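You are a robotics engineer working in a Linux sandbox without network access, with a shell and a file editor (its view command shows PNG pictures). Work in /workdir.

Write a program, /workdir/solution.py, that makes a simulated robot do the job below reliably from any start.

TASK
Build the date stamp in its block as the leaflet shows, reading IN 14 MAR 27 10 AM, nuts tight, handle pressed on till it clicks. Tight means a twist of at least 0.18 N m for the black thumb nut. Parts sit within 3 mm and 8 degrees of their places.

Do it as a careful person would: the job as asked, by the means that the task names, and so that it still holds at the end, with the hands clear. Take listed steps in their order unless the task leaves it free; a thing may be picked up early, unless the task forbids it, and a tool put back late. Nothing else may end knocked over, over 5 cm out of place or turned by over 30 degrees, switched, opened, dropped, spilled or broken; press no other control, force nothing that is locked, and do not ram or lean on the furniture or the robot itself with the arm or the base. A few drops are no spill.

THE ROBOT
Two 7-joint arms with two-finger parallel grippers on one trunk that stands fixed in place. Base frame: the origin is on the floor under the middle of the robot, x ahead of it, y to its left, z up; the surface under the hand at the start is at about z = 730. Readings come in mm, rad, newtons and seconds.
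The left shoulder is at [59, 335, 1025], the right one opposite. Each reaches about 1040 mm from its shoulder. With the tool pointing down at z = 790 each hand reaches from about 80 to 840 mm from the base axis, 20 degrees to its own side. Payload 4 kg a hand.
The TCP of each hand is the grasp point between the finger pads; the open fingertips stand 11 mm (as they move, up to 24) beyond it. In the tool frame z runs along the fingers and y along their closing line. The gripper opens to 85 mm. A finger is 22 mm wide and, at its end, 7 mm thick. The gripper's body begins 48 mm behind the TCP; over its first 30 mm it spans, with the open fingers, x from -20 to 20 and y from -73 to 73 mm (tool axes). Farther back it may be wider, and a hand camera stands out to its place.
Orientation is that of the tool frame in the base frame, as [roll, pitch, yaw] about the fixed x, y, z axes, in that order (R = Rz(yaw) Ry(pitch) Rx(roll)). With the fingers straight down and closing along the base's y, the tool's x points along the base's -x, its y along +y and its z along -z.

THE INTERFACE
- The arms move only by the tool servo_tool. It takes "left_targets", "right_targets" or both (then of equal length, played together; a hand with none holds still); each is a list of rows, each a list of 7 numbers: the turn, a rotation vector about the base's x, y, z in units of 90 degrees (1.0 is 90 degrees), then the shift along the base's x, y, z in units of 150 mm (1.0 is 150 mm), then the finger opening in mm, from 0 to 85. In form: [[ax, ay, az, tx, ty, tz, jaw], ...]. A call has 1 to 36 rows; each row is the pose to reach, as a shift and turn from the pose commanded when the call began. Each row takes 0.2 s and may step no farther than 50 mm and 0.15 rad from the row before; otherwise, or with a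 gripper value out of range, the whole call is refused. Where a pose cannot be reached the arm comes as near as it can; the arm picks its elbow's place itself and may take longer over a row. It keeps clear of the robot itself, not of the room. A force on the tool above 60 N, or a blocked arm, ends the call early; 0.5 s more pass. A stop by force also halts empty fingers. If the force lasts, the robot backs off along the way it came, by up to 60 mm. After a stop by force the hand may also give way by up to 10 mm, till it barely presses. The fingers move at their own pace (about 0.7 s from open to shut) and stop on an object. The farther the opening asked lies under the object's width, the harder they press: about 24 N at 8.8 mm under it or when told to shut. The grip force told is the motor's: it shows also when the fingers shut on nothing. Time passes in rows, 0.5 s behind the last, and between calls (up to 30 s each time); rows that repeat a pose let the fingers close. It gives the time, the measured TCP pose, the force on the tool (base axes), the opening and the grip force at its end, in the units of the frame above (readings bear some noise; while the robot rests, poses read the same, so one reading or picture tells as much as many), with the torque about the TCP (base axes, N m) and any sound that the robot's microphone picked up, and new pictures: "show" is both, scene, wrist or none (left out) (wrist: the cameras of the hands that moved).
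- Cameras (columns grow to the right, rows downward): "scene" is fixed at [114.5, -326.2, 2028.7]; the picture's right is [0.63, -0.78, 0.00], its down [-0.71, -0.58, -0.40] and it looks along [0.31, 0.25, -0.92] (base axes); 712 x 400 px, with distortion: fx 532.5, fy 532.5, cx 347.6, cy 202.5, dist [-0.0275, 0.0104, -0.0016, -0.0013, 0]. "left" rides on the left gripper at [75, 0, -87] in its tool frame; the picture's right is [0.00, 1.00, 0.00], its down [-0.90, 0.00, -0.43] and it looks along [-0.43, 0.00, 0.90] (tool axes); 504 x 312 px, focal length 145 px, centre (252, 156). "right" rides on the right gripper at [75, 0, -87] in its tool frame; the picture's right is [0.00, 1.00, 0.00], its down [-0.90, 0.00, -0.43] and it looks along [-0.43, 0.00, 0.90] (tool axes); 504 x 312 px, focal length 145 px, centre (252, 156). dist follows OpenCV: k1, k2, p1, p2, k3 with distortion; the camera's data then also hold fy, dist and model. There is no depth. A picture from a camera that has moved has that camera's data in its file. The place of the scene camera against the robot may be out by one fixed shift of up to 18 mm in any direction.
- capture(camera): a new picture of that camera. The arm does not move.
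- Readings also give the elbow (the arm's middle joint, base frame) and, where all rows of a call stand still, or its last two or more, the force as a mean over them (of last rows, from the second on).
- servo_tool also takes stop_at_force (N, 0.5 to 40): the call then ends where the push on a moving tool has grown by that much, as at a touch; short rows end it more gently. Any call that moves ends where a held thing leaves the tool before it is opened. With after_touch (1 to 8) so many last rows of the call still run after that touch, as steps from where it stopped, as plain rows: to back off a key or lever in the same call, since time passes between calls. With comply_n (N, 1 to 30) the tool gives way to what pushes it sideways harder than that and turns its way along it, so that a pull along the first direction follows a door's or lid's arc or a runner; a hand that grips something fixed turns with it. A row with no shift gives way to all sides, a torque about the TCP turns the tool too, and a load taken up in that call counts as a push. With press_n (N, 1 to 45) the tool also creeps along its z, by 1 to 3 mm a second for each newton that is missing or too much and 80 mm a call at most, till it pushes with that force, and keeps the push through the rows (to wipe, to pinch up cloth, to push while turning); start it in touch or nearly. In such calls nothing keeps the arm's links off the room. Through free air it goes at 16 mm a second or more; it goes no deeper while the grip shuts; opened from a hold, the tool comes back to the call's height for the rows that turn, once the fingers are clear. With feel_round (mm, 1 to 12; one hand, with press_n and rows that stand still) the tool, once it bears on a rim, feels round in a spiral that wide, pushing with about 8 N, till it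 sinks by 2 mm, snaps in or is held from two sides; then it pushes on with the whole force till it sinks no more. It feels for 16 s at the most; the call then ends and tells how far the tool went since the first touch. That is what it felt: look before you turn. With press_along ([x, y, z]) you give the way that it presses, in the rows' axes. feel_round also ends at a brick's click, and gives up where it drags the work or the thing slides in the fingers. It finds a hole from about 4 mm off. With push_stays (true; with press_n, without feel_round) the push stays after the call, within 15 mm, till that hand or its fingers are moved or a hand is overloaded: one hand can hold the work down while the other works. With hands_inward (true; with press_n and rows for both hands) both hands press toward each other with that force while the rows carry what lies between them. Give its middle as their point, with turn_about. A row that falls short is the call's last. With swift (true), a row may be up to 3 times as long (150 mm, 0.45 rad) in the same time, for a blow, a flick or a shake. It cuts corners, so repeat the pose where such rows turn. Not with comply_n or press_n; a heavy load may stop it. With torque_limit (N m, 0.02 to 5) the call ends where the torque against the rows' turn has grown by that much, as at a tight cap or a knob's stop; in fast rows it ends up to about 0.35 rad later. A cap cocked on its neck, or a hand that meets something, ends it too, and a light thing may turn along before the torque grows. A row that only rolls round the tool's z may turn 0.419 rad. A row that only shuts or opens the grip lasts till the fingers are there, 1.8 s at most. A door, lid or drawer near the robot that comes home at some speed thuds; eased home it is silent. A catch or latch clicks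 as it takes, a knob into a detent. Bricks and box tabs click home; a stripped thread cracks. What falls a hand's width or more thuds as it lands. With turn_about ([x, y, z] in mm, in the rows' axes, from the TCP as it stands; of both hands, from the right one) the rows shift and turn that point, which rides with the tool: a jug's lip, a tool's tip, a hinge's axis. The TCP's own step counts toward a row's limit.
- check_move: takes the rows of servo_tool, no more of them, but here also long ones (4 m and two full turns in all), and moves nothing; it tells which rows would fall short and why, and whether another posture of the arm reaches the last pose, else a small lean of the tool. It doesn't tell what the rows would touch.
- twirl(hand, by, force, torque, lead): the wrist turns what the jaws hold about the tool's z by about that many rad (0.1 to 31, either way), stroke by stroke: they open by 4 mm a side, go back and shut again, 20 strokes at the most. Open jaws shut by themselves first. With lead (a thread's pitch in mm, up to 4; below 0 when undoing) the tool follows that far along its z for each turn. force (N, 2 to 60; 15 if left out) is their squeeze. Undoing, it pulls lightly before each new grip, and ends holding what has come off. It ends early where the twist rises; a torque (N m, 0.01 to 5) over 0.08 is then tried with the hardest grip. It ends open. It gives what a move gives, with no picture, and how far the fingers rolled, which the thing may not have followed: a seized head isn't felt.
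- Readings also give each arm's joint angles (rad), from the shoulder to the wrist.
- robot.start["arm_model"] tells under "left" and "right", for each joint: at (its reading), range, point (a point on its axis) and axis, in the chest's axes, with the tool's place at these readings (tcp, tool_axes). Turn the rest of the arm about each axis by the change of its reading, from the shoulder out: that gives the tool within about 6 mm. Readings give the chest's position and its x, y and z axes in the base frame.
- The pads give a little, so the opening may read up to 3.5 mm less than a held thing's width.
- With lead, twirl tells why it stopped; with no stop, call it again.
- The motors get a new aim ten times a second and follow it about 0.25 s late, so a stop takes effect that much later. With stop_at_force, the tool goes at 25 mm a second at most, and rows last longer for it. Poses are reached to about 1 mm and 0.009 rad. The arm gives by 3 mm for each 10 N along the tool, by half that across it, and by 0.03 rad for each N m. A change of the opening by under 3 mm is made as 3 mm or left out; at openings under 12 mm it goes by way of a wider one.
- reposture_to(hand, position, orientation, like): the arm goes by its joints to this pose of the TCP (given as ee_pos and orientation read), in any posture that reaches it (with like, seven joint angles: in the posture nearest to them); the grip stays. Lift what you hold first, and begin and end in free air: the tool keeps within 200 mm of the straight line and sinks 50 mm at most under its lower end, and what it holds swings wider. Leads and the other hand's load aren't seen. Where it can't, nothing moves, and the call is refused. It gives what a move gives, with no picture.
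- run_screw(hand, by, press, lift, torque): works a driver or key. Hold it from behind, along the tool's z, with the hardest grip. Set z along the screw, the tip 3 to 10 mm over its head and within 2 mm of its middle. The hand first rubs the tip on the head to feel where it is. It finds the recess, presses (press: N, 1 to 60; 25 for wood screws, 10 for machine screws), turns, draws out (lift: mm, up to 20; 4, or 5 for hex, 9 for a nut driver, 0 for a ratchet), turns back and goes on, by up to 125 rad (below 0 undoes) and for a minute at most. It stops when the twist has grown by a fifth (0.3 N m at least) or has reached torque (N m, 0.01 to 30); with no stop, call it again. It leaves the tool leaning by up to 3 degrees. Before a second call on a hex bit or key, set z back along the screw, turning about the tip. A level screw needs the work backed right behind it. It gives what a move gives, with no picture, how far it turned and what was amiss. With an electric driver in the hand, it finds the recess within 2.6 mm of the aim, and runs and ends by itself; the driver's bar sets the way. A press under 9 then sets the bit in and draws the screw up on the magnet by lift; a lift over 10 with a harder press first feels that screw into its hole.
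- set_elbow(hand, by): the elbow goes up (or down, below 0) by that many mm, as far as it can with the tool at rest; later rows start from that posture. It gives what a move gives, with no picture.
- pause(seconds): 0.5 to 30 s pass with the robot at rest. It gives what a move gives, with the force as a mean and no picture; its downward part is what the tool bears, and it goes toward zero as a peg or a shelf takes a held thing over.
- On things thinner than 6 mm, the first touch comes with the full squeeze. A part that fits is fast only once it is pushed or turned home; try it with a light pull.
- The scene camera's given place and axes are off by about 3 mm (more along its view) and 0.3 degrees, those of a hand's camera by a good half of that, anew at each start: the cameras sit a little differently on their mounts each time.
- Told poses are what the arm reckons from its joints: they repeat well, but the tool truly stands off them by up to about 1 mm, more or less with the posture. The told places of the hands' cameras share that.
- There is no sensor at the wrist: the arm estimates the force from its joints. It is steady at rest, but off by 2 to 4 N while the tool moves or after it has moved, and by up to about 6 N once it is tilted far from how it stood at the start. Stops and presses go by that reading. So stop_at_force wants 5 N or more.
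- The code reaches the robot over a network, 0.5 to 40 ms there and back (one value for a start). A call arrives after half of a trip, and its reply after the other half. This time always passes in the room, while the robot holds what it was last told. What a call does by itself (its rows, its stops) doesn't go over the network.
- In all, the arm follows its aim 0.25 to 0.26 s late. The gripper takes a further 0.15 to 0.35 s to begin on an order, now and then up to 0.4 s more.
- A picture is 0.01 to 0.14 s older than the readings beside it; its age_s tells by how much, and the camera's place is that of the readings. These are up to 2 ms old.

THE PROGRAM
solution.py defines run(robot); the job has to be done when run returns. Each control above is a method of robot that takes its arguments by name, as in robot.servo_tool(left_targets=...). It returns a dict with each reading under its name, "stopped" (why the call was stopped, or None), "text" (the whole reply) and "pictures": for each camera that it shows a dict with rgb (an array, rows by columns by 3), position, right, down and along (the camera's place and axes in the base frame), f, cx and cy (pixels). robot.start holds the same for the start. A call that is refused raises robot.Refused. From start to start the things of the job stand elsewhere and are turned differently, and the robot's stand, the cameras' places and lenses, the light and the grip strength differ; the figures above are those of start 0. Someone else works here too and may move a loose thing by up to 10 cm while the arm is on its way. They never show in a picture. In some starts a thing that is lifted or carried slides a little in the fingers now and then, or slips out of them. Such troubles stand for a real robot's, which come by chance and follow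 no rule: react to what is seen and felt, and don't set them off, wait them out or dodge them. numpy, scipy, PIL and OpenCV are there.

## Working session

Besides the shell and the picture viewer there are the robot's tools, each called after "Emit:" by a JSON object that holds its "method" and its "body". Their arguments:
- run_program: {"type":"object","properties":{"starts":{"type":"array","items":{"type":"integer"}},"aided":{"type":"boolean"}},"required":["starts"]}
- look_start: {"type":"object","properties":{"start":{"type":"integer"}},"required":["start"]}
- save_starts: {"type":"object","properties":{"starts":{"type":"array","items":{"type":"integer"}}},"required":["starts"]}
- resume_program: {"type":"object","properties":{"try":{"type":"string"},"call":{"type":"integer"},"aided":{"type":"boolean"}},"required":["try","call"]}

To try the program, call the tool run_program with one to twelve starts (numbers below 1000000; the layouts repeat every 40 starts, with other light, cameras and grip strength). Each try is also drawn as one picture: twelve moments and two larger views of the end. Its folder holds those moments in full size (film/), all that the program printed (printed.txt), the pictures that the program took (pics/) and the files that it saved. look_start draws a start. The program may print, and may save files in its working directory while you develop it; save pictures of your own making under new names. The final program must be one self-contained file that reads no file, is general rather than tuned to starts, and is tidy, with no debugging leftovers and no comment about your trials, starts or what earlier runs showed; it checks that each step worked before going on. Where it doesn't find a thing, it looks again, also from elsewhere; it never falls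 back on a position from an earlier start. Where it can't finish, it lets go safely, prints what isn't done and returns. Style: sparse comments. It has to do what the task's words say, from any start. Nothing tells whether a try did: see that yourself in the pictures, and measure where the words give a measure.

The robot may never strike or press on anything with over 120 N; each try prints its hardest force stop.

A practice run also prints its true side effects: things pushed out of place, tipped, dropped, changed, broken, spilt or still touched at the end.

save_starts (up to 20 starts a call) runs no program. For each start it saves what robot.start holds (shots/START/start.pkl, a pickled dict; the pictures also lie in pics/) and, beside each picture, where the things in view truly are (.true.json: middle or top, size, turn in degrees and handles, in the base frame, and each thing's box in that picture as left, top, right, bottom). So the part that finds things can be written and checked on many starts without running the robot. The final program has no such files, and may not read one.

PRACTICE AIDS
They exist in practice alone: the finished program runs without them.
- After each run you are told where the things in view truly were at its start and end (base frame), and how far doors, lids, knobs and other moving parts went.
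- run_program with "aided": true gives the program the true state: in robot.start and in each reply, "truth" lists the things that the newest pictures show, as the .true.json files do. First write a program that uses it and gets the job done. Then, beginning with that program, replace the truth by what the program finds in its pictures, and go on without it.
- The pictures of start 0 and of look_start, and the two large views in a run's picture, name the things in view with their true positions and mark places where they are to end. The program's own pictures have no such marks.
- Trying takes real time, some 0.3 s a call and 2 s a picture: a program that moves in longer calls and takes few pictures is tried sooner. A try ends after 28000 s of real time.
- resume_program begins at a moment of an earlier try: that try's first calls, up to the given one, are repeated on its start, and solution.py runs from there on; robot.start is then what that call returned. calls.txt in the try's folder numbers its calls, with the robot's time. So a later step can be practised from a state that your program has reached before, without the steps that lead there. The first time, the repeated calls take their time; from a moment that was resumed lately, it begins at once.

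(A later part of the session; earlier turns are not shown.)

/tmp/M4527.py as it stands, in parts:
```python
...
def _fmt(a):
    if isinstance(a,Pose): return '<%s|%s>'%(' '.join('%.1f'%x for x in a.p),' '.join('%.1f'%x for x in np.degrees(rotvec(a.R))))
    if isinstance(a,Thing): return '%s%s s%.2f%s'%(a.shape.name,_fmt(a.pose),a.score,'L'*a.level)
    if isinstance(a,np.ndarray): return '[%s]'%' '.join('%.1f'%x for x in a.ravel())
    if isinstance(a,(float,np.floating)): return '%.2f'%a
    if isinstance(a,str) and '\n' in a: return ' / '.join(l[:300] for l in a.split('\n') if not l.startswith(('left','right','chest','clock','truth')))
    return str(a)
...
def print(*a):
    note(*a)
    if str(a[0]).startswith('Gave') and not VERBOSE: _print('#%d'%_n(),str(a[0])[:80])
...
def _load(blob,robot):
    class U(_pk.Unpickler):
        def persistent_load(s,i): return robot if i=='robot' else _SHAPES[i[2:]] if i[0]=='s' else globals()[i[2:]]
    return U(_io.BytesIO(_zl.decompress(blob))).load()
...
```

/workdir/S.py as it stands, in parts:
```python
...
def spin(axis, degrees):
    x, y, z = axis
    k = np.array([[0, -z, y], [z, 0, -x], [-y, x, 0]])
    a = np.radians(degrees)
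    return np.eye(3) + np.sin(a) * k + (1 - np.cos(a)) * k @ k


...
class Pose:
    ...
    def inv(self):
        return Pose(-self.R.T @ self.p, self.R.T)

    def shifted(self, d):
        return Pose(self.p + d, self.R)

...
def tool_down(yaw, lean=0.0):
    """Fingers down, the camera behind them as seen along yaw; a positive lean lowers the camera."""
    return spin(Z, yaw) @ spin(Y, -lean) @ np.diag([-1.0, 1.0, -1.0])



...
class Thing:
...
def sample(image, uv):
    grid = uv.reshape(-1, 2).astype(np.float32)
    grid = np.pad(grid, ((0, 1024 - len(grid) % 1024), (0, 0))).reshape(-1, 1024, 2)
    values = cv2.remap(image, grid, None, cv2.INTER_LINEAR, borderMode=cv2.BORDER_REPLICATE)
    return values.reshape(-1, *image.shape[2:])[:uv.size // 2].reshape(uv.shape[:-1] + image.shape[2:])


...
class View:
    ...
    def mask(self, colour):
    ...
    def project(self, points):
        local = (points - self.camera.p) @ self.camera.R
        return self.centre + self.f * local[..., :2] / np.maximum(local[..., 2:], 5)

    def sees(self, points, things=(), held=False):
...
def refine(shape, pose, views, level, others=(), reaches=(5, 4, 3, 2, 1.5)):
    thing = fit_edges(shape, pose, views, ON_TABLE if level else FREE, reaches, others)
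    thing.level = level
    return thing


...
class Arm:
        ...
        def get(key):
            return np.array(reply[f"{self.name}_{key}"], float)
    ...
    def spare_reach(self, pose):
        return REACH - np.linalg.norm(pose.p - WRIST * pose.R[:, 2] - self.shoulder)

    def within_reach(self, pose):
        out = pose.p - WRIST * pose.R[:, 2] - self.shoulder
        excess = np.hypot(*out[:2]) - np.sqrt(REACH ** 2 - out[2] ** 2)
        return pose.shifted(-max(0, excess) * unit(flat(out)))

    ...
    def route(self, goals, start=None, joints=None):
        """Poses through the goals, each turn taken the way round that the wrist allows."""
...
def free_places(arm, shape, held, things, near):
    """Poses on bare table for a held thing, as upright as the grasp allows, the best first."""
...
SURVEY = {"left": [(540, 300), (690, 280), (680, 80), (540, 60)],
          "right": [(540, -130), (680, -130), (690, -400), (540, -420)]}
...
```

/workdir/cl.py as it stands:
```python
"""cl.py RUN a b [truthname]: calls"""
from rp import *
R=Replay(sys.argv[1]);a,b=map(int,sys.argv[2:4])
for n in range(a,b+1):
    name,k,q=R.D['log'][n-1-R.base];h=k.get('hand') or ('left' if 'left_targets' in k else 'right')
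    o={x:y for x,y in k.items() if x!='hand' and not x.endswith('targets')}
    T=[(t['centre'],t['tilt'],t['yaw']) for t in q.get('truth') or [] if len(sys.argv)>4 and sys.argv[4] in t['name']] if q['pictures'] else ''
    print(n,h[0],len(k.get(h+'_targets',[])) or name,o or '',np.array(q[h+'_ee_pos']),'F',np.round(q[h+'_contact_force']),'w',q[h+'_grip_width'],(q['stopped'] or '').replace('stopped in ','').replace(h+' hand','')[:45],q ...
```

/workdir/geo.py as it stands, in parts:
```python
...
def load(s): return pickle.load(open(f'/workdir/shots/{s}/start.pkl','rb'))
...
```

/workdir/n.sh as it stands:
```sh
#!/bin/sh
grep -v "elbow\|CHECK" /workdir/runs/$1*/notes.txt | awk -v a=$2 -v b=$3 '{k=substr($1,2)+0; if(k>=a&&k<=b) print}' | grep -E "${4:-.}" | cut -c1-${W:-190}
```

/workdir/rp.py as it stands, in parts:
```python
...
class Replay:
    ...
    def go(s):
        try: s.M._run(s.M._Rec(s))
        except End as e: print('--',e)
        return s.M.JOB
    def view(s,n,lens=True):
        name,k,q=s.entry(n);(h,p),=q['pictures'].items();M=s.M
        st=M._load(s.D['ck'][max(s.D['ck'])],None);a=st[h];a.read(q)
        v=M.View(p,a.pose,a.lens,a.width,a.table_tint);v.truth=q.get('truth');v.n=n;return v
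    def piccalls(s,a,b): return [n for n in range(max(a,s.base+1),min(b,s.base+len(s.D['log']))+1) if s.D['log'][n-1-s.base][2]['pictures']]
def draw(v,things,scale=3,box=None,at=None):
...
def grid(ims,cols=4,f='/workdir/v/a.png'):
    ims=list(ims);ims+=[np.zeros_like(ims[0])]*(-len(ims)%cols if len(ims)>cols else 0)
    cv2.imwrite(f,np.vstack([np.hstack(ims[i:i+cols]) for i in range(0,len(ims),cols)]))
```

```bash
cd /workdir; W=220 ./n.sh 022_start2 255 330; echo; W=220 ./n.sh 022_start3 420 470; echo;  W=220 ./n.sh 022_start5 380 700 | tail -20
```

```text
#265 examined right yellow slug<609.2 67.9 753.0|-0.0 -0.0 -13.3> s0.67L -> yellow slug<609.2 66.9 753.0|-0.0 -0.0 165.6> s0.79L
#272 gripped right yellow slug<0.2 0.0 30.1|180.0 -0.0 0.0> s0.79L 0 16.00 16.00 <0.2 0.0 0.0|0.2 -0.0 0.0> 
#275 hover yellow slug <1.1 0.0 30.2|179.9 0.0 -3.7> <0.2 0.0 30.1|180.0 -0.0 0.0> 0.46 <0.2 -0.1 -0.0|0.0 -0.0 -0.2> 0.73
#277 lowered [-0.0 -0.3 0.2] [0.1 -1.6 3.0]
#287 confirm yellow slug <-3.0 -0.7 0.3|-3.1 1.5 0.1> 0.51
#287 Trying again: the yellow slug does not sit in its place.
#297 examined right yellow slug<662.4 -68.0 759.0|-0.0 0.0 -92.2> s1.00L -> yellow slug<657.8 -96.9 740.0|-126.9 0.7 126.9> s0.88L yellow slug<666.6 -68.7 761.7|-28.9 106.7 108.0> s0.47
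#307 examined left yellow slug<666.6 -68.7 761.7|-28.9 106.7 108.0> s0.47 -> yellow slug<667.8 -69.6 756.1|-13.9 -131.1 -119.2> s0.53 yellow slug<656.2 -115.1 754.5|76.6 55.9 85.8> s0.38
#317 examined right yellow slug<667.8 -69.6 756.1|-13.9 -131.1 -119.2> s0.53 -> yellow slug<647.1 -65.0 745.7|15.0 51.2 -84.4> s0.66 yellow slug<670.4 -69.0 750.8|-62.9 74.3 73.2> s0.55
#329 examined left yellow slug<670.4 -69.0 750.8|-62.9 74.3 73.2> s0.55 -> yellow slug<664.9 -102.4 753.3|-64.8 -63.5 68.4> s0.53 yellow slug<668.3 -67.2 755.1|-8.6 -120.2 -127.8> s0.48

#423 lowered [0.5 0.1 2.0] [-2.0 1.8 2.7]
#434 confirm blue slug <0.0 -0.7 0.5|-2.6 0.8 0.7> 0.72
#434 read True 0.56 0.00
#434 head <0.2 -0.1 0.0|0.0 -0.0 0.0> 0.78
#434 Done: the slug 27.
#443 examined left green slug<556.0 119.0 736.0|-117.7 18.4 117.7> s0.78L -> green slug<556.2 118.9 736.0|-118.5 17.0 118.5> s0.78L
#450 gripped left green slug<5.3 0.0 20.0|0.0 -90.0 -0.0> s0.78L 9.15 16.00 15.80 <0.3 0.5 0.6|0.2 -0.0 0.0> 
#451 Trying again: there is no free place for the green slug.
#451 Trying again: there is no free place for the green slug.
#451 Trying again: there is no free place for the green slug.
#451 Trying again: there is no free place for the green slug.
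#451 Trying again: there is no free place for the green slug.
#451 Trying again: there is no free place for the green slug.
#451 Trying again: there is no free place for the green slug.
#451 Gave up, as it kept going wrong. Not done: the slug 10, the slug AM, the clamp bar, the left nut, the right nut, tightening the left nut, tightening the right nut, the handle.

#383 gripped left green slug<-2.1 -0.0 24.6|-153.1 0.0 -94.7> s0.84 4.19 16.00 16.00 <0.6 -0.0 -0.3|0.1 -0.1 0.0> 
#403 examined right green slug<390.0 160.0 745.0|-0.0 -0.0 -90.0> s1.00L -> green slug<388.5 159.0 745.0|0.0 -0.0 92.4> s0.78L
#411 gripped right green slug<-2.9 0.0 29.4|180.0 -0.0 0.0> s0.78L 0 16.00 16.00 <0.1 -0.2 -0.7|-0.3 -0.0 -0.3> 
#414 hover green slug <-3.0 0.0 29.5|-180.0 0.0 -1.5> <-2.9 0.0 29.4|180.0 -0.0 0.0> 0.54 <-0.4 0.4 -0.0|0.0 -0.0 -0.4> 0.69
#418 lowered [0.4 0.0 0.1] [-0.8 0.0 2.6]
#435 confirm green slug <0.1 0.9 0.5|2.1 1.0 -0.7> 0.65
#435 read True 0.40 0.18
#435 head <0.0 0.1 0.0|0.0 0.0 0.1> 0.75
#435 Done: the slug 10.
#446 examined left orange slug<552.6 121.4 738.0|65.2 -75.3 -75.3> s0.72L -> orange slug<552.6 121.5 738.0|-122.9 9.7 119.9> s0.71
#454 gripped left orange slug<-3.3 -0.0 23.7|-151.5 0.0 -97.2> s0.71 3.75 16.00 16.00 <-0.1 0.2 -0.3|0.1 -0.1 -0.0> 
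#472 examined right orange slug<430.0 80.0 745.0|0.0 0.0 -75.0> s1.00L -> orange slug<430.1 78.7 745.0|0.0 -0.0 106.1> s0.70L
#479 gripped right orange slug<-2.0 0.0 30.1|180.0 -0.0 -0.2> s0.70L 0 16.00 16.00 <-0.0 0.0 0.0|0.1 0.1 0.1> 
#482 hover orange slug <-3.9 0.0 29.9|180.0 0.0 -1.2> <-2.0 0.0 30.1|180.0 -0.0 -0.2> 0.40 <-0.5 0.1 0.0|0.0 0.0 -0.2> 0.72
#488 lowered [-0.0 -0.4 0.2] [-2.0 0.4 4.4]
#501 confirm orange slug <-0.0 -0.3 0.7|-0.2 -0.9 -0.4> 0.61
#501 read True 0.27 0.17
#501 head <0.2 -0.1 0.0|0.0 0.0 -0.1> 0.74
#501 Done: the slug AM.
#559 Gave up, as the clamp bar was not found. Not done: the clamp bar, the left nut, the right nut, tightening the left nut, tightening the right nut, the handle.
```

```bash
cd /workdir; export OMP_NUM_THREADS=1; grep -E "^#85[2-6] " runs/022_start0*/notes.txt | cut -c1-900; cat > /tmp/a.py <<'E'
from rp import *
R=Replay('022_start2',260,stop=287);M=R.M;M.VERBOSE=False
J=R.go()
ns=R.piccalls(279,287);print(ns)
vs=[R.view(n) for n in ns]
part=[t for t in J.things if t.shape.name=='yellow slug' and t.pose.p[2]>755][0]
print(M._fmt(part),[ (t['name'],t['centre']) for t in vs[0].truth if 'yellow' in t['name']])
seen=M.refine(part.shape,part.pose,vs,False,[J.block]+J.built,(4,3,2,1.5,1.5))
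grid([draw(v,[part],5,35) for v in vs]+[draw(v,[seen],5,35,part.pose.p) for v in vs])
E
PYTHONPATH=. python /tmp/a.py
```

```text
#852 touch 3.04 [-1.0 0.2 5.7]
#853 press [2.5 0.5 -2.9] [-6.2 -4.0 29.5] heard: snap ['stopped', 'text', 'clock', 'left_ee_pos', 'left_orientation', 'left_contact_force', 'left_mean force', 'left_moment', 'left_grip_width', 'left_finger_force', 'left_joint angles', 'left_elbow', 'right_ee_pos', 'right_orientation', 'right_contact_force', 'right_mean force', 'right_moment', 'right_grip_width', 'right_finger_force', 'right_joint angles', 'right_elbow', "right joints allow a turn about the tool's z of", 'chest position', 'chest axes', 'heard', 'truth', 'pictures']
#854 press [4.2 0.9 -2.8] [-7.8 -6.9 45.1]  ['stopped', 'text', 'clock', 'left_ee_pos', 'left_orientation', 'left_contact_force', 'left_mean force', 'left_moment', 'left_grip_width', 'left_finger_force', 'left_joint angles', 'left_elbow', 'right_ee_pos', 'right_orientation', 'right_contact_force', 'right_mean force', 'right_moment', 'right_grip_width', 'right_finger_force', 'right_joint angles', 'right_elbow', "right joints allow a turn about the tool's z of", 'chest position', 'chest axes', 'truth', 'pictures']
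#856 touch 1.74 [1.4 -0.7 29.8]Traceback (most recent call last):
  File "/tmp/a.py", line 1, in <module>
    from rp import *
  File "/workdir/rp.py", line 2, in <module>
    import pickle,glob,types,sys,os,numpy as np,cv2
ModuleNotFoundError: No module named 'cv2'
```

```bash
cd /workdir; echo $PYTHONPATH; which python python3; export OMP_NUM_THREADS=1; cp /tmp/a.py t_a.py; python t_a.py
```

```text
/bin/python
/bin/python3
-- end of log
[281, 283, 285, 287]
yellow slug<662.4 -68.0 759.0|-0.0 0.0 -92.2> s1.00L [('yellow type slug', [662.0, -68.0, 759.0])]
```

View /workdir/v/a.png

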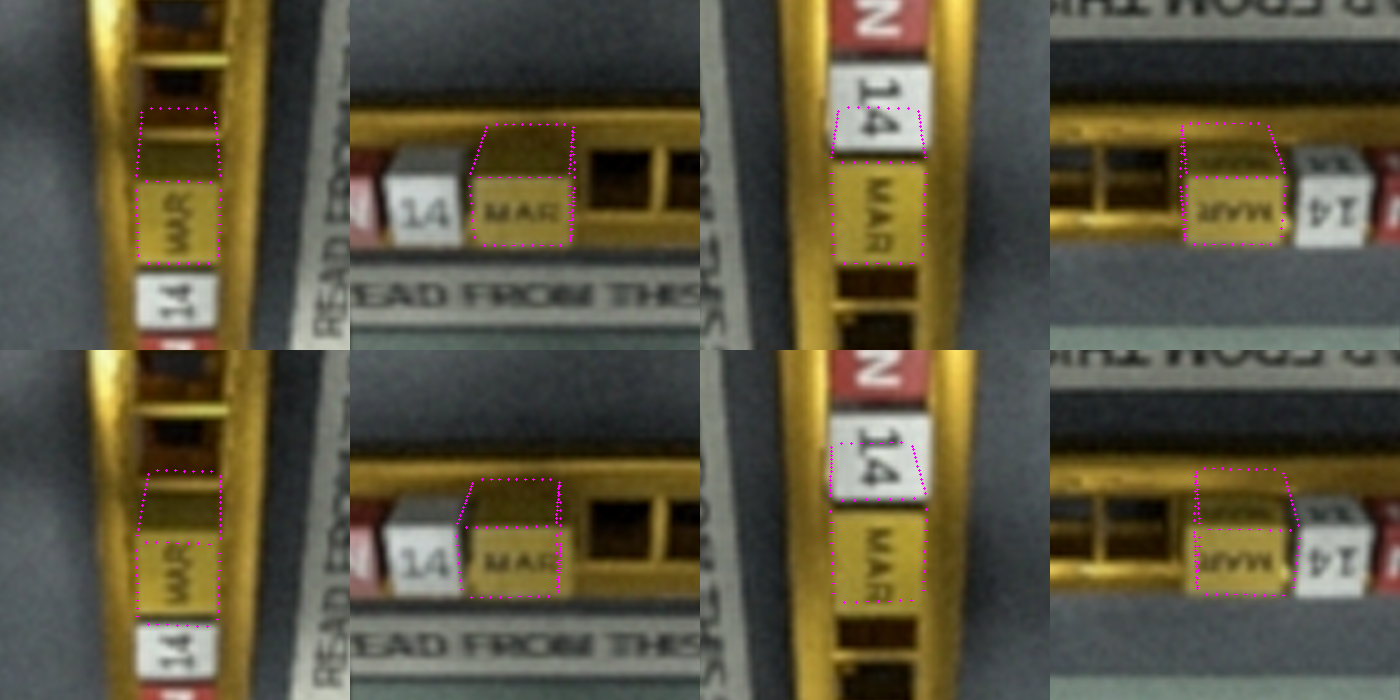

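```bash
cd /workdir; export OMP_NUM_THREADS=1; cat > t_a.py <<'E'
from rp import *
R=Replay('022_start3',440,stop=451);M=R.M;M.VERBOSE=False
try: J=R.go()
except Exception as e: J=M.JOB;print(e)
arm=J.left;held=arm.held
print(np.degrees(arm.joints),M._fmt(arm.aim))
for t in J.things: print(M._fmt(t))
near=(arm.pose.p+[430,-60,730])/2
n=0
for pose in M.free_places(arm,held.shape,held.pose,J.things,near):
    tool=pose@held.pose.inv();n+=1
    if n<8 or n%10==0: print(M._fmt(pose),M._fmt(tool),arm.spare_reach(tool),arm.route([tool.shifted(40*M.Z),tool])[2])
print(n)
E
python t_a.py
```

```text
#451 Gave up, as it kept going wrong. Not done: the slug 10, the slug AM, the clamp b
-- end of log
[  47.73   53.92   44.52   88.29  136.82  -56.09 -153.78] <551.4 120.3 780.4|-178.2 25.5 0.0>
leaflet<840.0 -182.0 730.0|-25.9 23.5 -82.1> s1.00
type case<656.7 91.0 734.0|-0.0 0.0 -90.1> s0.62L
board<656.1 -382.2 734.0|-0.0 0.0 -90.0> s0.41L
clamp bar<576.7 -319.1 742.0|0.0 -0.0 54.9> s0.65L
handle<564.4 -444.8 750.7|-5.1 74.4 17.6> s0.73
nut<720.2 -259.3 736.0|-0.0 -0.0 1.1> s0.67L
white slug<689.0 126.8 753.7|-0.3 -1.8 89.5> s0.77
green slug<688.9 54.5 753.0|-0.0 -0.0 90.2> s0.70L
orange slug<625.0 90.8 753.0|-0.0 -0.0 90.4> s0.78L
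block<668.8 -118.9 740.0|-0.0 -0.0 6.0> s0.60L
head<668.4 -118.9 752.0|-0.0 -0.0 6.2> s1.00L
red slug<623.8 -123.7 759.0|-0.0 -0.0 6.2> s1.00L
white slug<639.9 -122.0 759.0|-0.0 -0.0 6.2> s1.00L
yellow slug<624.4 161.8 753.0|0.0 0.0 -88.9> s0.87L
yellow slug<659.9 -119.8 759.0|-0.0 -0.0 6.2> s1.00L
blue slug<680.0 -117.6 759.0|-0.0 -0.0 6.2> s1.00L
<430.0 40.0 736.0|69.3 69.3 -69.3> <430.0 34.7 756.0|-127.3 -127.3 -0.0> 248.02958934401806 -27.44436337631143
<430.0 0.0 736.0|69.3 69.3 -69.3> <430.0 -5.3 756.0|-127.3 -127.3 -0.0> 221.96769016605037 -26.239255620055587
<430.0 80.0 736.0|69.3 69.3 -69.3> <430.0 74.7 756.0|-127.3 -127.3 -0.0> 272.0629993156135 -28.669237782282693
<430.0 -40.0 736.0|69.3 69.3 -69.3> <430.0 -45.3 756.0|-127.3 -127.3 -0.0> 194.1748751527674 -25.03618914414716
<430.0 40.0 736.0|58.1 75.7 -58.1> <431.4 34.9 756.0|-109.6 -142.8 -0.0> 247.08696625476284 -23.061166903778172
<430.0 40.0 736.0|80.2 61.5 -80.2> <428.6 34.9 756.0|-142.8 -109.6 -0.0> 249.19565557889047 -31.417230871918235
<430.0 0.0 736.0|58.1 75.7 -58.1> <431.4 -5.1 756.0|-109.6 -142.8 -0.0> 221.08779900495676 -21.961779694473847
<430.0 80.0 736.0|80.2 61.5 -80.2> <428.6 74.9 756.0|-142.8 -109.6 -0.0> 273.27502119610557 -32.6675064670693
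<430.0 -40.0 736.0|90.7 52.4 -90.7> <427.4 -44.6 756.0|-155.9 -90.0 -0.0> 196.50709661916062 -33.19554852961227
<430.0 40.0 736.0|110.4 29.6 -110.4> <425.4 37.4 756.0|-173.9 -46.6 -0.0> 253.20682137475256 -44.17816019089054
<430.0 80.0 736.0|58.1 75.7 -58.1> <431.4 74.9 756.0|-109.6 -142.8 -0.0> 271.05499701448986 -24.180171329565184
<430.0 -40.0 736.0|46.7 80.9 -46.7> <432.6 -44.6 756.0|-90.0 -155.9 -0.0> 192.8426338420635 -16.651272211875863
<430.0 40.0 736.0|23.5 87.8 -23.5> <434.6 37.4 756.0|-46.6 -173.9 -0.0> 246.12850305637733 -9.70403303768552
60
```

```bash
cd /workdir; export OMP_NUM_THREADS=1; cat > t_b.py <<'E'
from rp import *
R=Replay('022_start5',0);M=R.M
ns=R.piccalls(0,30)[:8]+R.piccalls(502,560);print(ns)
vs=[R.view(n) for n in ns]
T=[t for v in vs for t in v.truth if 'bar' in t['name']][0];print(T)
bar=M.Thing(M.BAR,M.Pose([722,-320,750],M.spin(M.Z,T['yaw'])))
ok=[v for v in vs if v.sees(bar.pose.p[None]).any() and np.linalg.norm(v.camera.p-bar.pose.p)<380][:4]
print([v.n for v in ok])
ims=[draw(v,[],3,60,bar.pose.p) for v in ok]
import copy
for v in ok:
    w=copy.copy(v);w.rgb=np.dstack([v.mask('steel')*255]*3);ims.append(draw(w,[bar],3,60))
grid(ims,len(ok))
for v in ok:
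    print(M.sample(v.tones,v.project(bar.pose([[x,5,4] for x in (-45,-20,20,45)]))))
E
python t_b.py
```

```text
[3, 5, 7, 9, 12, 14, 16, 18, 506, 508, 510, 512, 515, 517, 519, 521, 524, 526, 528, 530, 533, 537, 539, 541, 544, 546, 548, 550, 553, 555, 557, 559]
{'name': 'clamp bar', 'centre': [722.0, -320.0, 756.0], 'size': [140.0, 24.0, 20.0], 'yaw': -90.0, 'tilt': 0, 'foot_top_z': [746.0, 766.0]}
[16, 519, 537, 539]
[[0.09 0.11 0.16]
 [0.09 0.1  0.3 ]
 [0.09 0.09 0.38]
 [0.08 0.11 0.22]]
[[ 0.02  0.08 -1.25]
 [ 0.04  0.12 -0.31]
 [ 0.03  0.13 -0.42]
 [ 0.03  0.14 -0.46]]
[[ 0.04  0.12 -0.38]
 [ 0.04  0.13 -0.47]
 [ 0.05  0.1  -0.82]
 [ 0.03  0.01 -1.56]]
[[ 0.07  0.12 -0.15]
 [ 0.07  0.12 -0.07]
 [ 0.08  0.11  0.11]
 [ 0.09  0.1   0.2 ]]
```

View /workdir/v/a.png

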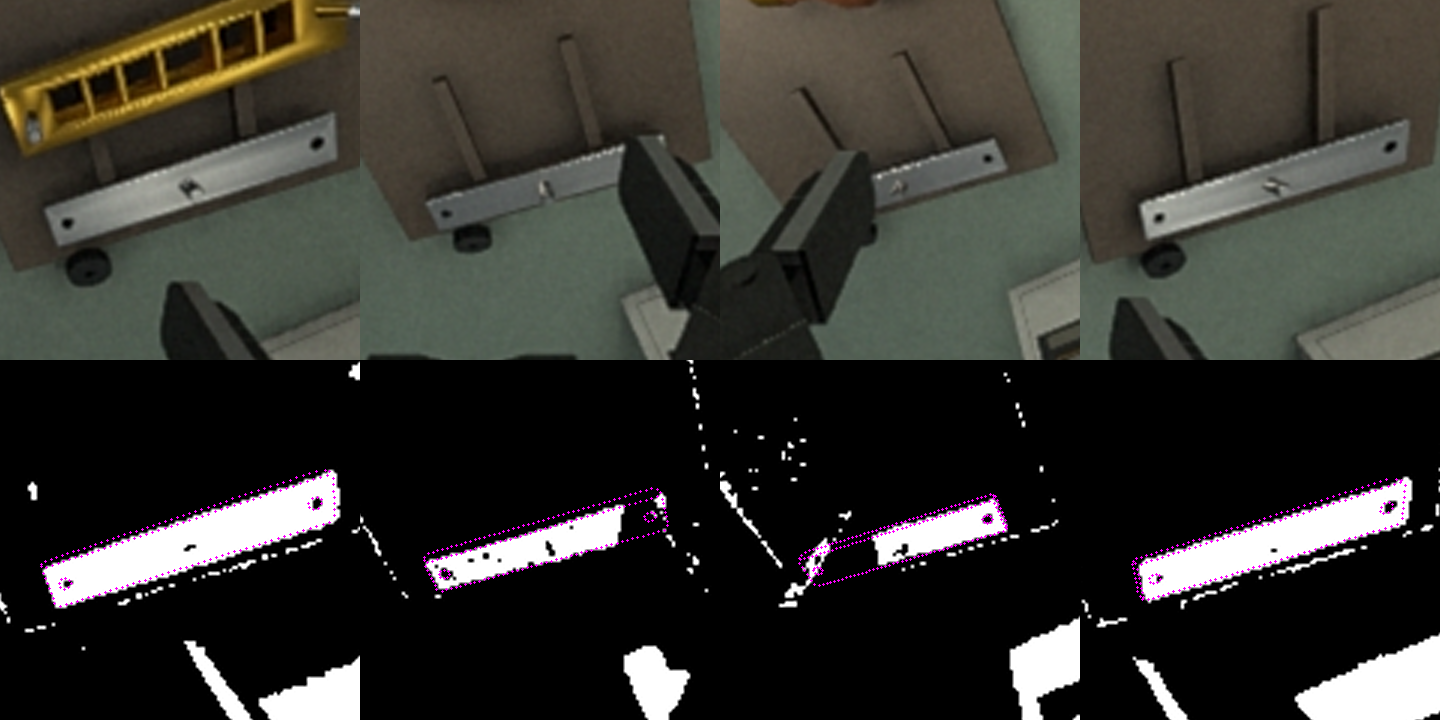

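```bash
cd /workdir; export OMP_NUM_THREADS=1; cat > t_a.py <<'E'
from rp import *
import collections
for run in ['022_start0','022_start2','022_start3','022_start5']:
    R=Replay(run)
    for h in('left','right'):
        prev=1
        for n,(name,k,q) in enumerate(R.D['log'],1):
            j=np.degrees(q[h+'_joint angles'])
            if np.sign(j[5])!=prev: print(run,h,n,name,len(k.get(h+'_targets',[])),pj.round(),'->',j.round(),pp,q[h+'_ee_pos']);prev=np.sign(j[5])
            pj=j;pp=q[h+'_ee_pos']
print(np.degrees(R.start['arm_model']['left']['range']).round().tolist())
import json
P=collections.defaultdict(list)
for s in range(40):
    seen={}
    for f in glob.glob('shots/%d/pics/*.true.json'%s)+glob.glob('shots/%d/*.true.json'%s):
        d=json.load(open(f));d=d if isinstance(d,list) else d.get('things',d)
        for t in d: seen[t['name'],tuple(t.get('centre',t.get('top',[0,0,0])))]=t
    for (n,c),t in seen.items(): P['slug' if 'slug' in n else n].append(c)
for n,c in P.items(): c=np.array(c);print(n,len(c),c.min(0),c.max(0))
E
python t_a.py
```

```text
022_start3 left 152 servo_tool 12 [   6.   69.   15.  140. -108.   86. -156.] -> [ -50.   32.  -83.   90. -147.  -87. -139.] [376.1, 90.6, 767.7] [450.2, 329.3, 1059.4]
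022_start3 left 153 reposture_to 0 [ -50.   32.  -83.   90. -147.  -87. -139.] -> [-35.  16. -46.  90.  12.  79. 168.] [450.2, 329.3, 1059.4] [450.2, 330.3, 1060.0]
022_start3 left 284 servo_tool 16 [ 41.  43.  18.  99. -18.  41. -96.] -> [  40.   38.    2.  125.  -65.  -13. -145.] [480.5, 89.7, 781.8] [466.5, 91.2, 778.0]
[[-175.0, 175.0], [-126.0, 126.0], [-175.0, 175.0], [2.0, 145.0], [-175.0, 175.0], [-117.0, 117.0], [-175.0, 175.0]]
setting block 40 [ 561. -201.  740.] [723.  30. 740.]
stamp head 40 [ 511. -461.  759.] [ 712. -141.  771.]
slug 350 [503. -88. 736.] [801. 376. 753.]
clamp bar 40 [ 508. -529.  740.] [ 810. -153.  756.]
black thumb nut 80 [ 503. -526.  736.] [ 763. -131.  744.]
stamp handle 40 [ 444. -554.  745.] [ 810. -237.  772.]
type case 35 [592.  40. 739.] [707. 240. 739.]
stamp board 12 [ 596. -423.  738.] [ 707. -220.  738.]
yellow t-shirt 1 [680. 545. 762.] [680. 545. 762.]
```

```bash
cd /workdir; export OMP_NUM_THREADS=1; python cl.py 022_start3 143 153 | cut -c1-150; python cl.py 022_start3 272 290 | cut -c1-150; W=200 ./n.sh 022_start3 130 160;  W=200 ./n.sh 022_start3 265 295; cat > t_a.py <<'E'
from rp import *
R=Replay('022_start3')
for n in list(range(146,153))+list(range(278,292)):
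    name,k,q=R.D['log'][n-1];print(n,np.degrees(q['left_joint angles']).round(),q['left_elbow'],np.degrees(q['left_orientation']).round())
E
python t_a.py
```

```text
143 l 7 {'stop_at_force': 6} [556.2 149.8 758.5] F [-0.  1.  0.] w 19.1   
144 l 1  [556.2 149.3 758.6] F [-0.  1.  0.] w 11.9   
145 l 1 {'show': 'wrist'} [556.1 149.4 758.6] F [-0.  1.  0.] w 11.9   []
146 l 1  [556.2 149.6 783.8] F [-1. -1. -1.] w 11.9   
147 l 18  [384.3  60.  766.5] F [-1.  1. -2.] w 11.9   
148 l 12 {'stop_at_force': 6} [384.4  60.2 752.5] F [-1.  1. -2.] w 11.9 row 12 (): the force on the tool changed by a  
149 l 3 {'stop_at_force': 6} [384.4  60.3 752.3] F [-1.  1. -2.] w 11.9 row 3 (): the force on the tool changed by as  
150 l 1  [384.3  60.3 752.3] F [-1.  1. -2.] w 30.0   
151 l 1  [376.1  90.6 767.7] F [-1.  2. -3.] w 30.0   
152 l 12  [ 450.2  329.3 1059.4] F [-0.  0. -0.] w 30.0   
153 l reposture_to {'position': [450, 330, 1060], 'orientation': [3.141592653589793, 0, 3.141592653589793], 'like': [-0.13928, 0.50807, -0.73199, 1.38
272 l 12  [534.5  22.1 851.6] F [-2. -0.  0.] w 85.1   
273 l 1 {'show': 'wrist'} [534.6  22.  852. ] F [-2.  0.  1.] w 85.1   []
274 l 4  [480.8  90.8 781.8] F [ 0.  1. -2.] w 85.1   
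275 l 1 {'show': 'wrist'} [480.9  90.4 781.8] F [-0.  1. -2.] w 85.1   []
276 l 5  [481.2  90.7 782.2] F [1. 1. 0.] w 85.1   
277 l 1 {'show': 'wrist'} [481.   90.6 782.1] F [0. 1. 0.] w 85.1   []
278 l 5  [480.7  89.8 781.8] F [ 0.  0. -0.] w 85.1   
279 l 1 {'show': 'wrist'} [480.9  89.8 781.8] F [-0.  0. -1.] w 85.1   []
280 l 5  [480.6  90.  781.9] F [-1.  1. -1.] w 85.1   
281 l set_elbow {'by': 111.88012307283702} [481.2  90.7 782.1] F [-1.  0. -1.] w 85.1   
282 l 1  [480.4  89.6 782.3] F [-1.  1. -1.] w 85.1   
283 l 1 {'show': 'wrist'} [480.5  89.7 781.8] F [-1.  1. -1.] w 85.1   []
284 l 16  [466.5  91.2 778. ] F [-1. -0. -2.] w 85.1   
285 l 1 {'show': 'wrist'} [466.8  91.1 778.1] F [-1.  0. -2.] w 85.1   []
286 l 1  [466.8  91.1 778. ] F [-1.  0. -2.] w 32.7   
287 l 1  [466.8  91.  778. ] F [-1.  0. -2.] w 32.7   
288 l 7 {'stop_at_force': 6} [466.9  91.6 757. ] F [-0.  0.  0.] w 32.7   
289 l 1  [467.   91.3 757.2] F [-0.  0.  0.] w 20.1   
290 l 1 {'show': 'wrist'} [467.   91.3 757.2] F [-0.  0.  0.] w 20.1   []
#138 examined left red slug<563.2 149.8 738.0|-70.7 -67.0 67.0> s0.56L -> red slug<562.7 149.4 738.0|-69.5 -69.0 69.0> s0.64L
#145 gripped left red slug<3.2 0.0 21.4|87.9 87.9 55.0> s0.64L 15.04 12.00 11.90 <-0.2 0.1 -0.2|-0.3 -0.1 -0.2> 
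#151 unwind
#265 examined left yellow slug<558.4 30.7 738.0|-71.2 -66.3 66.3> s0.70L ->
#283 examined left yellow slug<480.7 90.4 738.0|65.6 -74.7 -74.7> s0.74L -> yellow slug<480.7 90.1 738.0|65.4 -75.0 -75.0> s0.78L
#290 gripped left yellow slug<-4.0 -0.0 23.3|-87.9 87.9 -55.0> s0.78L 3.47 20.00 20.10 <-0.6 0.7 -0.3|0.0 -0.1 0.1> 
146 [  57.   48.   46.  116.  -89.   20. -125.] [237.9, 71.0, 1305.1] [-180.   26.  180.]
147 [  10.   68.   12.  138. -113.   85. -159.] [446.1, 267.1, 1179.0] [180. -64. -75.]
148 [  10.   71.   12.  137. -114.   86. -158.] [452.2, 262.8, 1161.1] [-180.  -64.  -75.]
149 [  10.   71.   12.  137. -114.   86. -158.] [453.1, 265.0, 1159.0] [-180.  -65.  -75.]
150 [  10.   71.   12.  138. -115.   86. -158.] [453.0, 263.0, 1160.0] [-179.  -64.  -76.]
151 [   6.   69.   15.  140. -108.   86. -156.] [453.0, 296.0, 1170.9] [-179.  -64.  -76.]
152 [ -50.   32.  -83.   90. -147.  -87. -139.] [191.1, 507.0, 1384.0] [-180.    0.  -75.]
278 [ 45.  44.  24.  99. -25.  42.  -1.] [272.9, 126.9, 1325.0] [180.  -0.  -7.]
279 [ 45.  44.  24.  99. -25.  42.  -1.] [273.0, 127.0, 1326.1] [180.  -0.  -7.]
280 [ 67.  61.  69.  99. -63.  67. -62.] [213.1, -10.0, 1220.0] [-180.   -0.   83.]
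281 [ 41.  43.  18.  98. -18.  41. -97.] [283.0, 144.0, 1329.0] [-180.   -0.   83.]
282 [ 41.  43.  18.  99. -18.  41. -96.] [282.1, 144.0, 1329.8] [180.  -0.  82.]
283 [ 41.  43.  18.  99. -18.  41. -96.] [282.1, 144.0, 1329.8] [180.  -0.  83.]
284 [  40.   38.    2.  125.  -65.  -13. -145.] [260.0, 166.3, 1357.1] [180.  26. 172.]
285 [  40.   38.    2.  125.  -64.  -13. -145.] [260.1, 166.9, 1356.9] [-180.   26.  172.]
286 [  40.   38.    2.  125.  -64.  -13. -145.] [260.1, 166.9, 1356.9] [-180.   26.  172.]
287 [  40.   38.    2.  125.  -64.  -13. -145.] [260.1, 166.9, 1356.9] [-180.   26.  172.]
288 [  36.   41.   -4.  125.  -58.  -18. -150.] [288.0, 171.1, 1340.8] [-180.   26.  172.]
289 [  36.   41.   -3.  125.  -59.  -18. -150.] [288.0, 171.1, 1340.8] [-180.   26.  172.]
290 [  36.   41.   -3.  125.  -59.  -18. -150.] [288.0, 171.1, 1340.8] [-180.   26.  172.]
291 [  41.   37.    4.  125.  -67.  -12. -143.] [253.9, 165.9, 1359.9] [-180.   26.  172.]
```

```bash
cd /workdir; export OMP_NUM_THREADS=1; cat > t_a.py <<'E'
from rp import *
R=Replay('022_start5');M=R.M;v0=R.view(3)
import copy
J=M._load(R.D['ck'][0],None)
gx,gy=np.meshgrid(np.arange(450,821,20),np.arange(-580,400,20),indexing='ij');G=np.dstack([gx,gy,0*gx+745.]).reshape(-1,3)
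def cover(side,x,y,yaw,z=865):
    arm=J['left' if side>0 else 'right'];tool=arm.within_reach(M.Pose([x,y,z],M.tool_down(yaw)))
    v=copy.copy(v0);v.tool=tool;v.camera=tool@M.LENS
    return v.sees(G)&(np.linalg.norm(G[:,:2]-v.camera.p[:2],axis=1)<1.3*(v.camera.p[2]-730))
def show(L):
    c=sum(cover(*l).astype(int) for l in L).reshape(gx.shape);print(len(L),[int((c<k).sum()) for k in(1,2,3,4)]);return c
old=[(1,*p,20) for p in M.SURVEY['left']]+[(-1,*p,-20) for p in M.SURVEY['right']]
c=show(old)
for r in c[::-2]: print(''.join(map(str,np.minimum(r[::-1],9))))
best=[]
for xs in[(520,690),(560,720),(580,760)]:
  for ys in[(330,190,50,-130,-310,-490),(320,160,0,-160,-320,-480),(340,210,80,-50,-180,-310,-440,-570),(320,200,80,-40,-160,-280,-400,-520)]:
    for yaw in(0,20,45):
      for z in (865,):
        L=[(1 if y>-50 else -1,x,y,yaw*(1 if y>-50 else -1),z) for x in xs for y in ys];print(xs,ys,yaw,end=' ');c=show(L)
E
python t_a.py
```

```text
8 [18, 175, 475, 691]
1111111211122233331111112222222222200111111111110
1111111112222333332122122233322221110111111111000
2222222111234444444322223444443111111122222221000
2223333233455555555432335554445444322232222222222
2233333224455666655444335555655444332232222222221
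2233333333345666654444444445654433333332222222111
2233444443344444445444433344444223444432222222111
2223443333344444443322223444444433333332222222222
2112333333343333333322222333344433333321111122222
1112233222222221222222222221112222232221111111111
(520, 690) (330, 190, 50, -130, -310, -490) 0 12 [9, 76, 212, 484]
(520, 690) (330, 190, 50, -130, -310, -490) 20 12 [0, 65, 184, 429]
(520, 690) (330, 190, 50, -130, -310, -490) 45 12 [0, 42, 219, 459]
(520, 690) (320, 160, 0, -160, -320, -480) 0 12 [4, 62, 225, 450]
(520, 690) (320, 160, 0, -160, -320, -480) 20 12 [0, 61, 169, 408]
(520, 690) (320, 160, 0, -160, -320, -480) 45 12 [0, 44, 223, 444]
(520, 690) (340, 210, 80, -50, -180, -310, -440, -570) 0 16 [0, 57, 105, 242]
(520, 690) (340, 210, 80, -50, -180, -310, -440, -570) 20 16 [0, 22, 87, 212]
(520, 690) (340, 210, 80, -50, -180, -310, -440, -570) 45 16 [0, 6, 77, 209]
(520, 690) (320, 200, 80, -40, -160, -280, -400, -520) 0 16 [0, 42, 123, 244]
(520, 690) (320, 200, 80, -40, -160, -280, -400, -520) 20 16 [0, 30, 93, 227]
(520, 690) (320, 200, 80, -40, -160, -280, -400, -520) 45 16 [0, 9, 86, 210]
(560, 720) (330, 190, 50, -130, -310, -490) 0 12 [6, 22, 147, 427]
(560, 720) (330, 190, 50, -130, -310, -490) 20 12 [0, 38, 184, 428]
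(560, 720) (330, 190, 50, -130, -310, -490) 45 12 [0, 49, 221, 465]
(560, 720) (320, 160, 0, -160, -320, -480) 0 12 [2, 15, 156, 379]
(560, 720) (320, 160, 0, -160, -320, -480) 20 12 [0, 35, 164, 403]
(560, 720) (320, 160, 0, -160, -320, -480) 45 12 [0, 37, 211, 434]
(560, 720) (340, 210, 80, -50, -180, -310, -440, -570) 0 16 [0, 11, 46, 172]
(560, 720) (340, 210, 80, -50, -180, -310, -440, -570) 20 16 [0, 11, 71, 217]
(560, 720) (340, 210, 80, -50, -180, -310, -440, -570) 45 16 [0, 8, 80, 219]
(560, 720) (320, 200, 80, -40, -160, -280, -400, -520) 0 16 [0, 11, 52, 182]
(560, 720) (320, 200, 80, -40, -160, -280, -400, -520) 20 16 [0, 19, 72, 222]
(560, 720) (320, 200, 80, -40, -160, -280, -400, -520) 45 16 [0, 4, 75, 211]
(580, 760) (330, 190, 50, -130, -310, -490) 0 12 [1, 4, 132, 406]
(580, 760) (330, 190, 50, -130, -310, -490) 20 12 [0, 40, 205, 435]
(580, 760) (330, 190, 50, -130, -310, -490) 45 12 [1, 72, 250, 479]
(580, 760) (320, 160, 0, -160, -320, -480) 0 12 [0, 2, 133, 373]
(580, 760) (320, 160, 0, -160, -320, -480) 20 12 [0, 33, 185, 408]
(580, 760) (320, 160, 0, -160, -320, -480) 45 12 [0, 52, 240, 470]
(580, 760) (340, 210, 80, -50, -180, -310, -440, -570) 0 16 [0, 0, 18, 145]
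(580, 760) (340, 210, 80, -50, -180, -310, -440, -570) 20 16 [0, 13, 80, 232]
(580, 760) (340, 210, 80, -50, -180, -310, -440, -570) 45 16 [0, 20, 104, 250]
(580, 760) (320, 200, 80, -40, -160, -280, -400, -520) 0 16 [0, 0, 29, 159]
(580, 760) (320, 200, 80, -40, -160, -280, -400, -520) 20 16 [0, 14, 79, 231]
(580, 760) (320, 200, 80, -40, -160, -280, -400, -520) 45 16 [0, 12, 99, 239]
```

```bash
cd /workdir; export OMP_NUM_THREADS=1; python cl.py 022_start0 838 862 handle | cut -c1-190; W=260 ./n.sh 022_start0 805 876 | grep -v " press "; cat > t_a.py <<'E'
from rp import *
R=Replay('022_start0')
for n in range(850,858):
    name,k,q=R.D['log'][n-1];print(n,np.array(k['right_targets'])[[0,-1],3:6].ravel()*150,q['clock'],q['stopped'],q['right_moment'],np.degrees(q['right_orientation']).round(1))
E
python t_a.py
```

```text
838 r 1 {'show': 'wrist'} [ 390.  -119.3  798.3] F [ 0. -2.  1.] w 34.1   [([390.0, -119.0, 765.0], 0, -113.0)]
839 r 1  [ 390.1 -119.1  824.1] F [ 0. -1. -2.] w 34.1   
840 r 11  [585.2 -50.5 868. ] F [-0. -1. -2.] w 34.1   
841 r 1 {'show': 'wrist'} [584.9 -50.6 868.4] F [ 0. -0. -2.] w 34.1   [([585.0, -50.0, 835.0], 0, 172.0)]
842 r 1  [584.9 -50.8 864.4] F [ 0. -0. -1.] w 34.1   
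843 r 1  [584.8 -50.8 864.3] F [ 0. -0. -1.] w 34.1   
844 r 1  [583.8 -51.6 863.9] F [ 0. -1. -1.] w 34.1   
845 r 1  [584.4 -50.1 864.2] F [-0. -0. -1.] w 34.1   
846 r 1  [584.3 -50.2 864.1] F [-0. -0. -1.] w 34.1   
847 r 13 {'stop_at_force': 6} [584.  -50.5 851.5] F [-0. -0.  0.] w 34.1   
848 r 1  [584.1 -50.5 851.5] F [ 0. -0.  1.] w 48.4   
849 r 1  [584.6 -50.8 887. ] F [-0.  0. -0.] w 48.4   
850 r 1  [584.5 -50.5 887.5] F [-0.  0. -0.] w 48.4   
851 r 2  [585.  -50.8 885.9] F [-0.  0.  0.] w 0.0   
852 r 13 {'stop_at_force': 6} [585.1 -50.3 875.8] F [-1.  0.  6.] w 0.0   
853 r 12 {'press_n': 30} [586.8 -50.4 874.9] F [-6. -4. 30.] w 0.0  snap 
854 r 12 {'press_n': 45} [588.5 -50.  875. ] F [-8. -7. 45.] w 0.0   
855 r 1  [585.2 -50.2 874.5] F [ 1. -1. 28.] w 0.0   
856 r 3 {'stop_at_force': 6} [585.1 -50.2 874.5] F [ 1. -1. 30.] w 0.0   
857 r 1  [580.3 -53.  884. ] F [ 1. -2.  2.] w 0.0   
858 r 1  [580.1 -52.5 884.7] F [ 1. -2.  1.] w 0.0   
859 r 6  [581.8 -51.7 885.2] F [-0. -0.  2.] w 85.2   
860 r set_elbow {'by': 39.88616335943175} [581.6 -51.6 885.4] F [ 0. -1.  2.] w 85.2   
861 r 8  [584.2 -50.2 833.5] F [0. 1. 1.] w 85.2   
862 r 1 {'show': 'wrist'} [584.5 -50.9 833.7] F [1. 1. 1.] w 85.2   [([584.0, -50.0, 817.0], 0, 172.0)]
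#811 gripped right handle<17.8 -0.0 10.1|145.6 18.0 90.8> s0.77 1.00 24.94 24.10 <-0.1 0.2 0.1|-0.1 -0.3 0.1> 
#817 Trying again: the right arm cannot look there.
#830 examined right handle<390.0 -120.0 764.0|0.0 0.0 75.0> s1.00L -> handle<390.1 -119.1 764.0|-0.0 0.0 -7.0> s0.59L
#838 gripped right handle<-0.1 -0.0 34.3|-0.1 -180.0 0.0> s0.59L 0 33.87 34.10 <-0.1 0.2 0.1|0.2 0.0 -0.1> 
#841 hover handle <0.2 -0.0 34.3|0.1 179.9 0.0> <-0.1 -0.0 34.3|-0.1 -180.0 0.0> 0.42 <0.7 0.1 -0.0|-0.0 -0.0 -0.0> 0.41
#847 lowered [-0.3 0.3 -1.8] [-0.1 -0.3 0.1]
#852 touch 3.04 [-1.0 0.2 5.7]
#856 touch 1.74 [1.4 -0.7 29.8]
#874 confirm handle <-0.7 0.2 0.0|-0.3 -0.0 0.4> 0.54
#874 head <-0.4 0.4 0.0|-0.0 0.0 0.1> 0.50
#874 Done: the handle.
850 [0.   0.   0.96 0.   0.   0.96] 1729.0 None [-0.11, 0.05, -0.1] [179.9  -0.1  98.2]
851 [ 0.52 -0.26  0.    0.52 -0.26 -2.  ] 1730.9 None [-0.13, 0.07, -0.12] [179.9  -0.1  98.2]
852 [  0.   0.  -1.   0.   0. -13.] 1734.0 None [-0.22, 0.12, 0.04] [179.8  -0.1  98.2]
853 [0. 0. 0. 0. 0. 0.] 1736.9 None [-0.43, 0.2, -0.01] [179.2  -0.1  98.1]
854 [0. 0. 0. 0. 0. 0.] 1739.8 None [-0.44, 0.24, 0.03] [178.7  -0.1  98.2]
855 [-4.19 -0.89 10.76 -4.19 -0.89 10.76] 1740.5 None [-0.2, 0.06, 0.03] [179.8  -0.2  98.1]
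856 [-0.3  -0.23 -0.58 -0.89 -0.69 -1.74] 1741.6 None [-0.15, -0.03, 0.05] [179.8  -0.1  98. ]
857 [ 0.  0. 30.  0.  0. 30.] 1742.3 None [0.21, 0.17, -0.19] [-178.8    0.1   98.1]
```

```bash
cd /workdir; export OMP_NUM_THREADS=1; W=420 ./n.sh 022_start0 620 805 "twirl|lowered|felt|confirm|Done"; cat > t_a.py <<'E'
from rp import *
R=Replay('022_start0')
for n,(name,k,q) in enumerate(R.D['log'],1):
    if name=='twirl': print(n,q['clock'],q['right_moment'],q['right_contact_force'],{a:b for a,b in q.items() if not a.startswith(('left','right','chest','text','truth','pic','clock'))})
E
python t_a.py; ls runs/022_start0*/ | head -20
```

```text
#633 lowered [1.2 0.4 0.3] [0.3 0.2 1.3]
#645 confirm clamp bar <-0.2 1.0 0.2|-1.0 -0.0 -0.1> 0.54
#645 Done: the clamp bar.
#694 lowered [-0.4 0.4 5.1] [-0.1 0.2 0.8]
#695 felt [-1.3 -0.8 -0.5] [1.2 0.3 0.2] the right tool went since the first touch: [-0.8, -0.8, -0.1] / stopped in row 1 (right hand): it sank and bears again, or is held from two sides; the commanded pose is now the measured one
#696 twirl -1.90 fingers rolled: 12.497 / strokes: 5
#697 twirl -2.30 fingers rolled: 12.497 / strokes: 5
#712 confirm nut <0.9 -1.1 -1.4|1.2 0.3 -8.7> 0.48
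#712 Done: the left nut.
#741 lowered [0.6 0.4 -0.3] [2.0 0.6 3.1]
#742 twirl -1.30 fingers rolled: 12.497 / strokes: 5
#743 twirl -1.40 fingers rolled: 12.497 / strokes: 6
#758 confirm nut <-0.4 -0.0 -2.4|1.0 -0.0 -3.4> 0.48
#758 Done: the right nut.
#765 twirl [0.4 -1.4 -2.9] fingers rolled: 13.142 / strokes: 6 / stopped: the twist at the wrist rose to the torque asked for
#766 Done: tightening the left nut.
#774 twirl [-0.4 -0.5 -1.4] fingers rolled: 12.811 / strokes: 6
#775 twirl [0.4 -1.2 -1.5] fingers rolled: 0.611 / strokes: 2 / stopped: the twist at the wrist rose to the torque asked for
#776 Done: tightening the right nut.
696 1175.8 [0.0, 0.16, 0.18] [0.7, -0.1, 0.3] {'stopped': None, 'fingers rolled': 12.497, 'strokes': 5}
697 1236.0 [0.21, 0.13, 0.07] [0.2, -0.7, 0.7] {'stopped': None, 'fingers rolled': 12.497, 'strokes': 5}
742 1345.6 [0.17, 0.06, -0.09] [-0.7, -1.3, 0.9] {'stopped': None, 'fingers rolled': 12.497, 'strokes': 5}
743 1406.1 [-0.34, 0.14, -0.07] [0.4, 1.5, 0.6] {'stopped': None, 'fingers rolled': 12.497, 'strokes': 6}
765 1493.4 [0.02, 0.25, 0.01] [0.7, 0.8, 0.6] {'stopped': 'the twist at the wrist rose to the torque asked for', 'fingers rolled': 13.142, 'strokes': 6}
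774 1564.7 [0.26, 0.01, -0.06] [-0.1, -1.6, 0.6] {'stopped': None, 'fingers rolled': 12.811, 'strokes': 6}
775 1579.9 [-0.01, -0.04, 0.0] [-0.4, -0.7, 0.5] {'stopped': 'the twist at the wrist rose to the torque asked for', 'fingers rolled': 0.611, 'strokes': 2}
calls.txt
film
film.png
log.pkl
notes.txt
pics
printed.txt
solution.py
```

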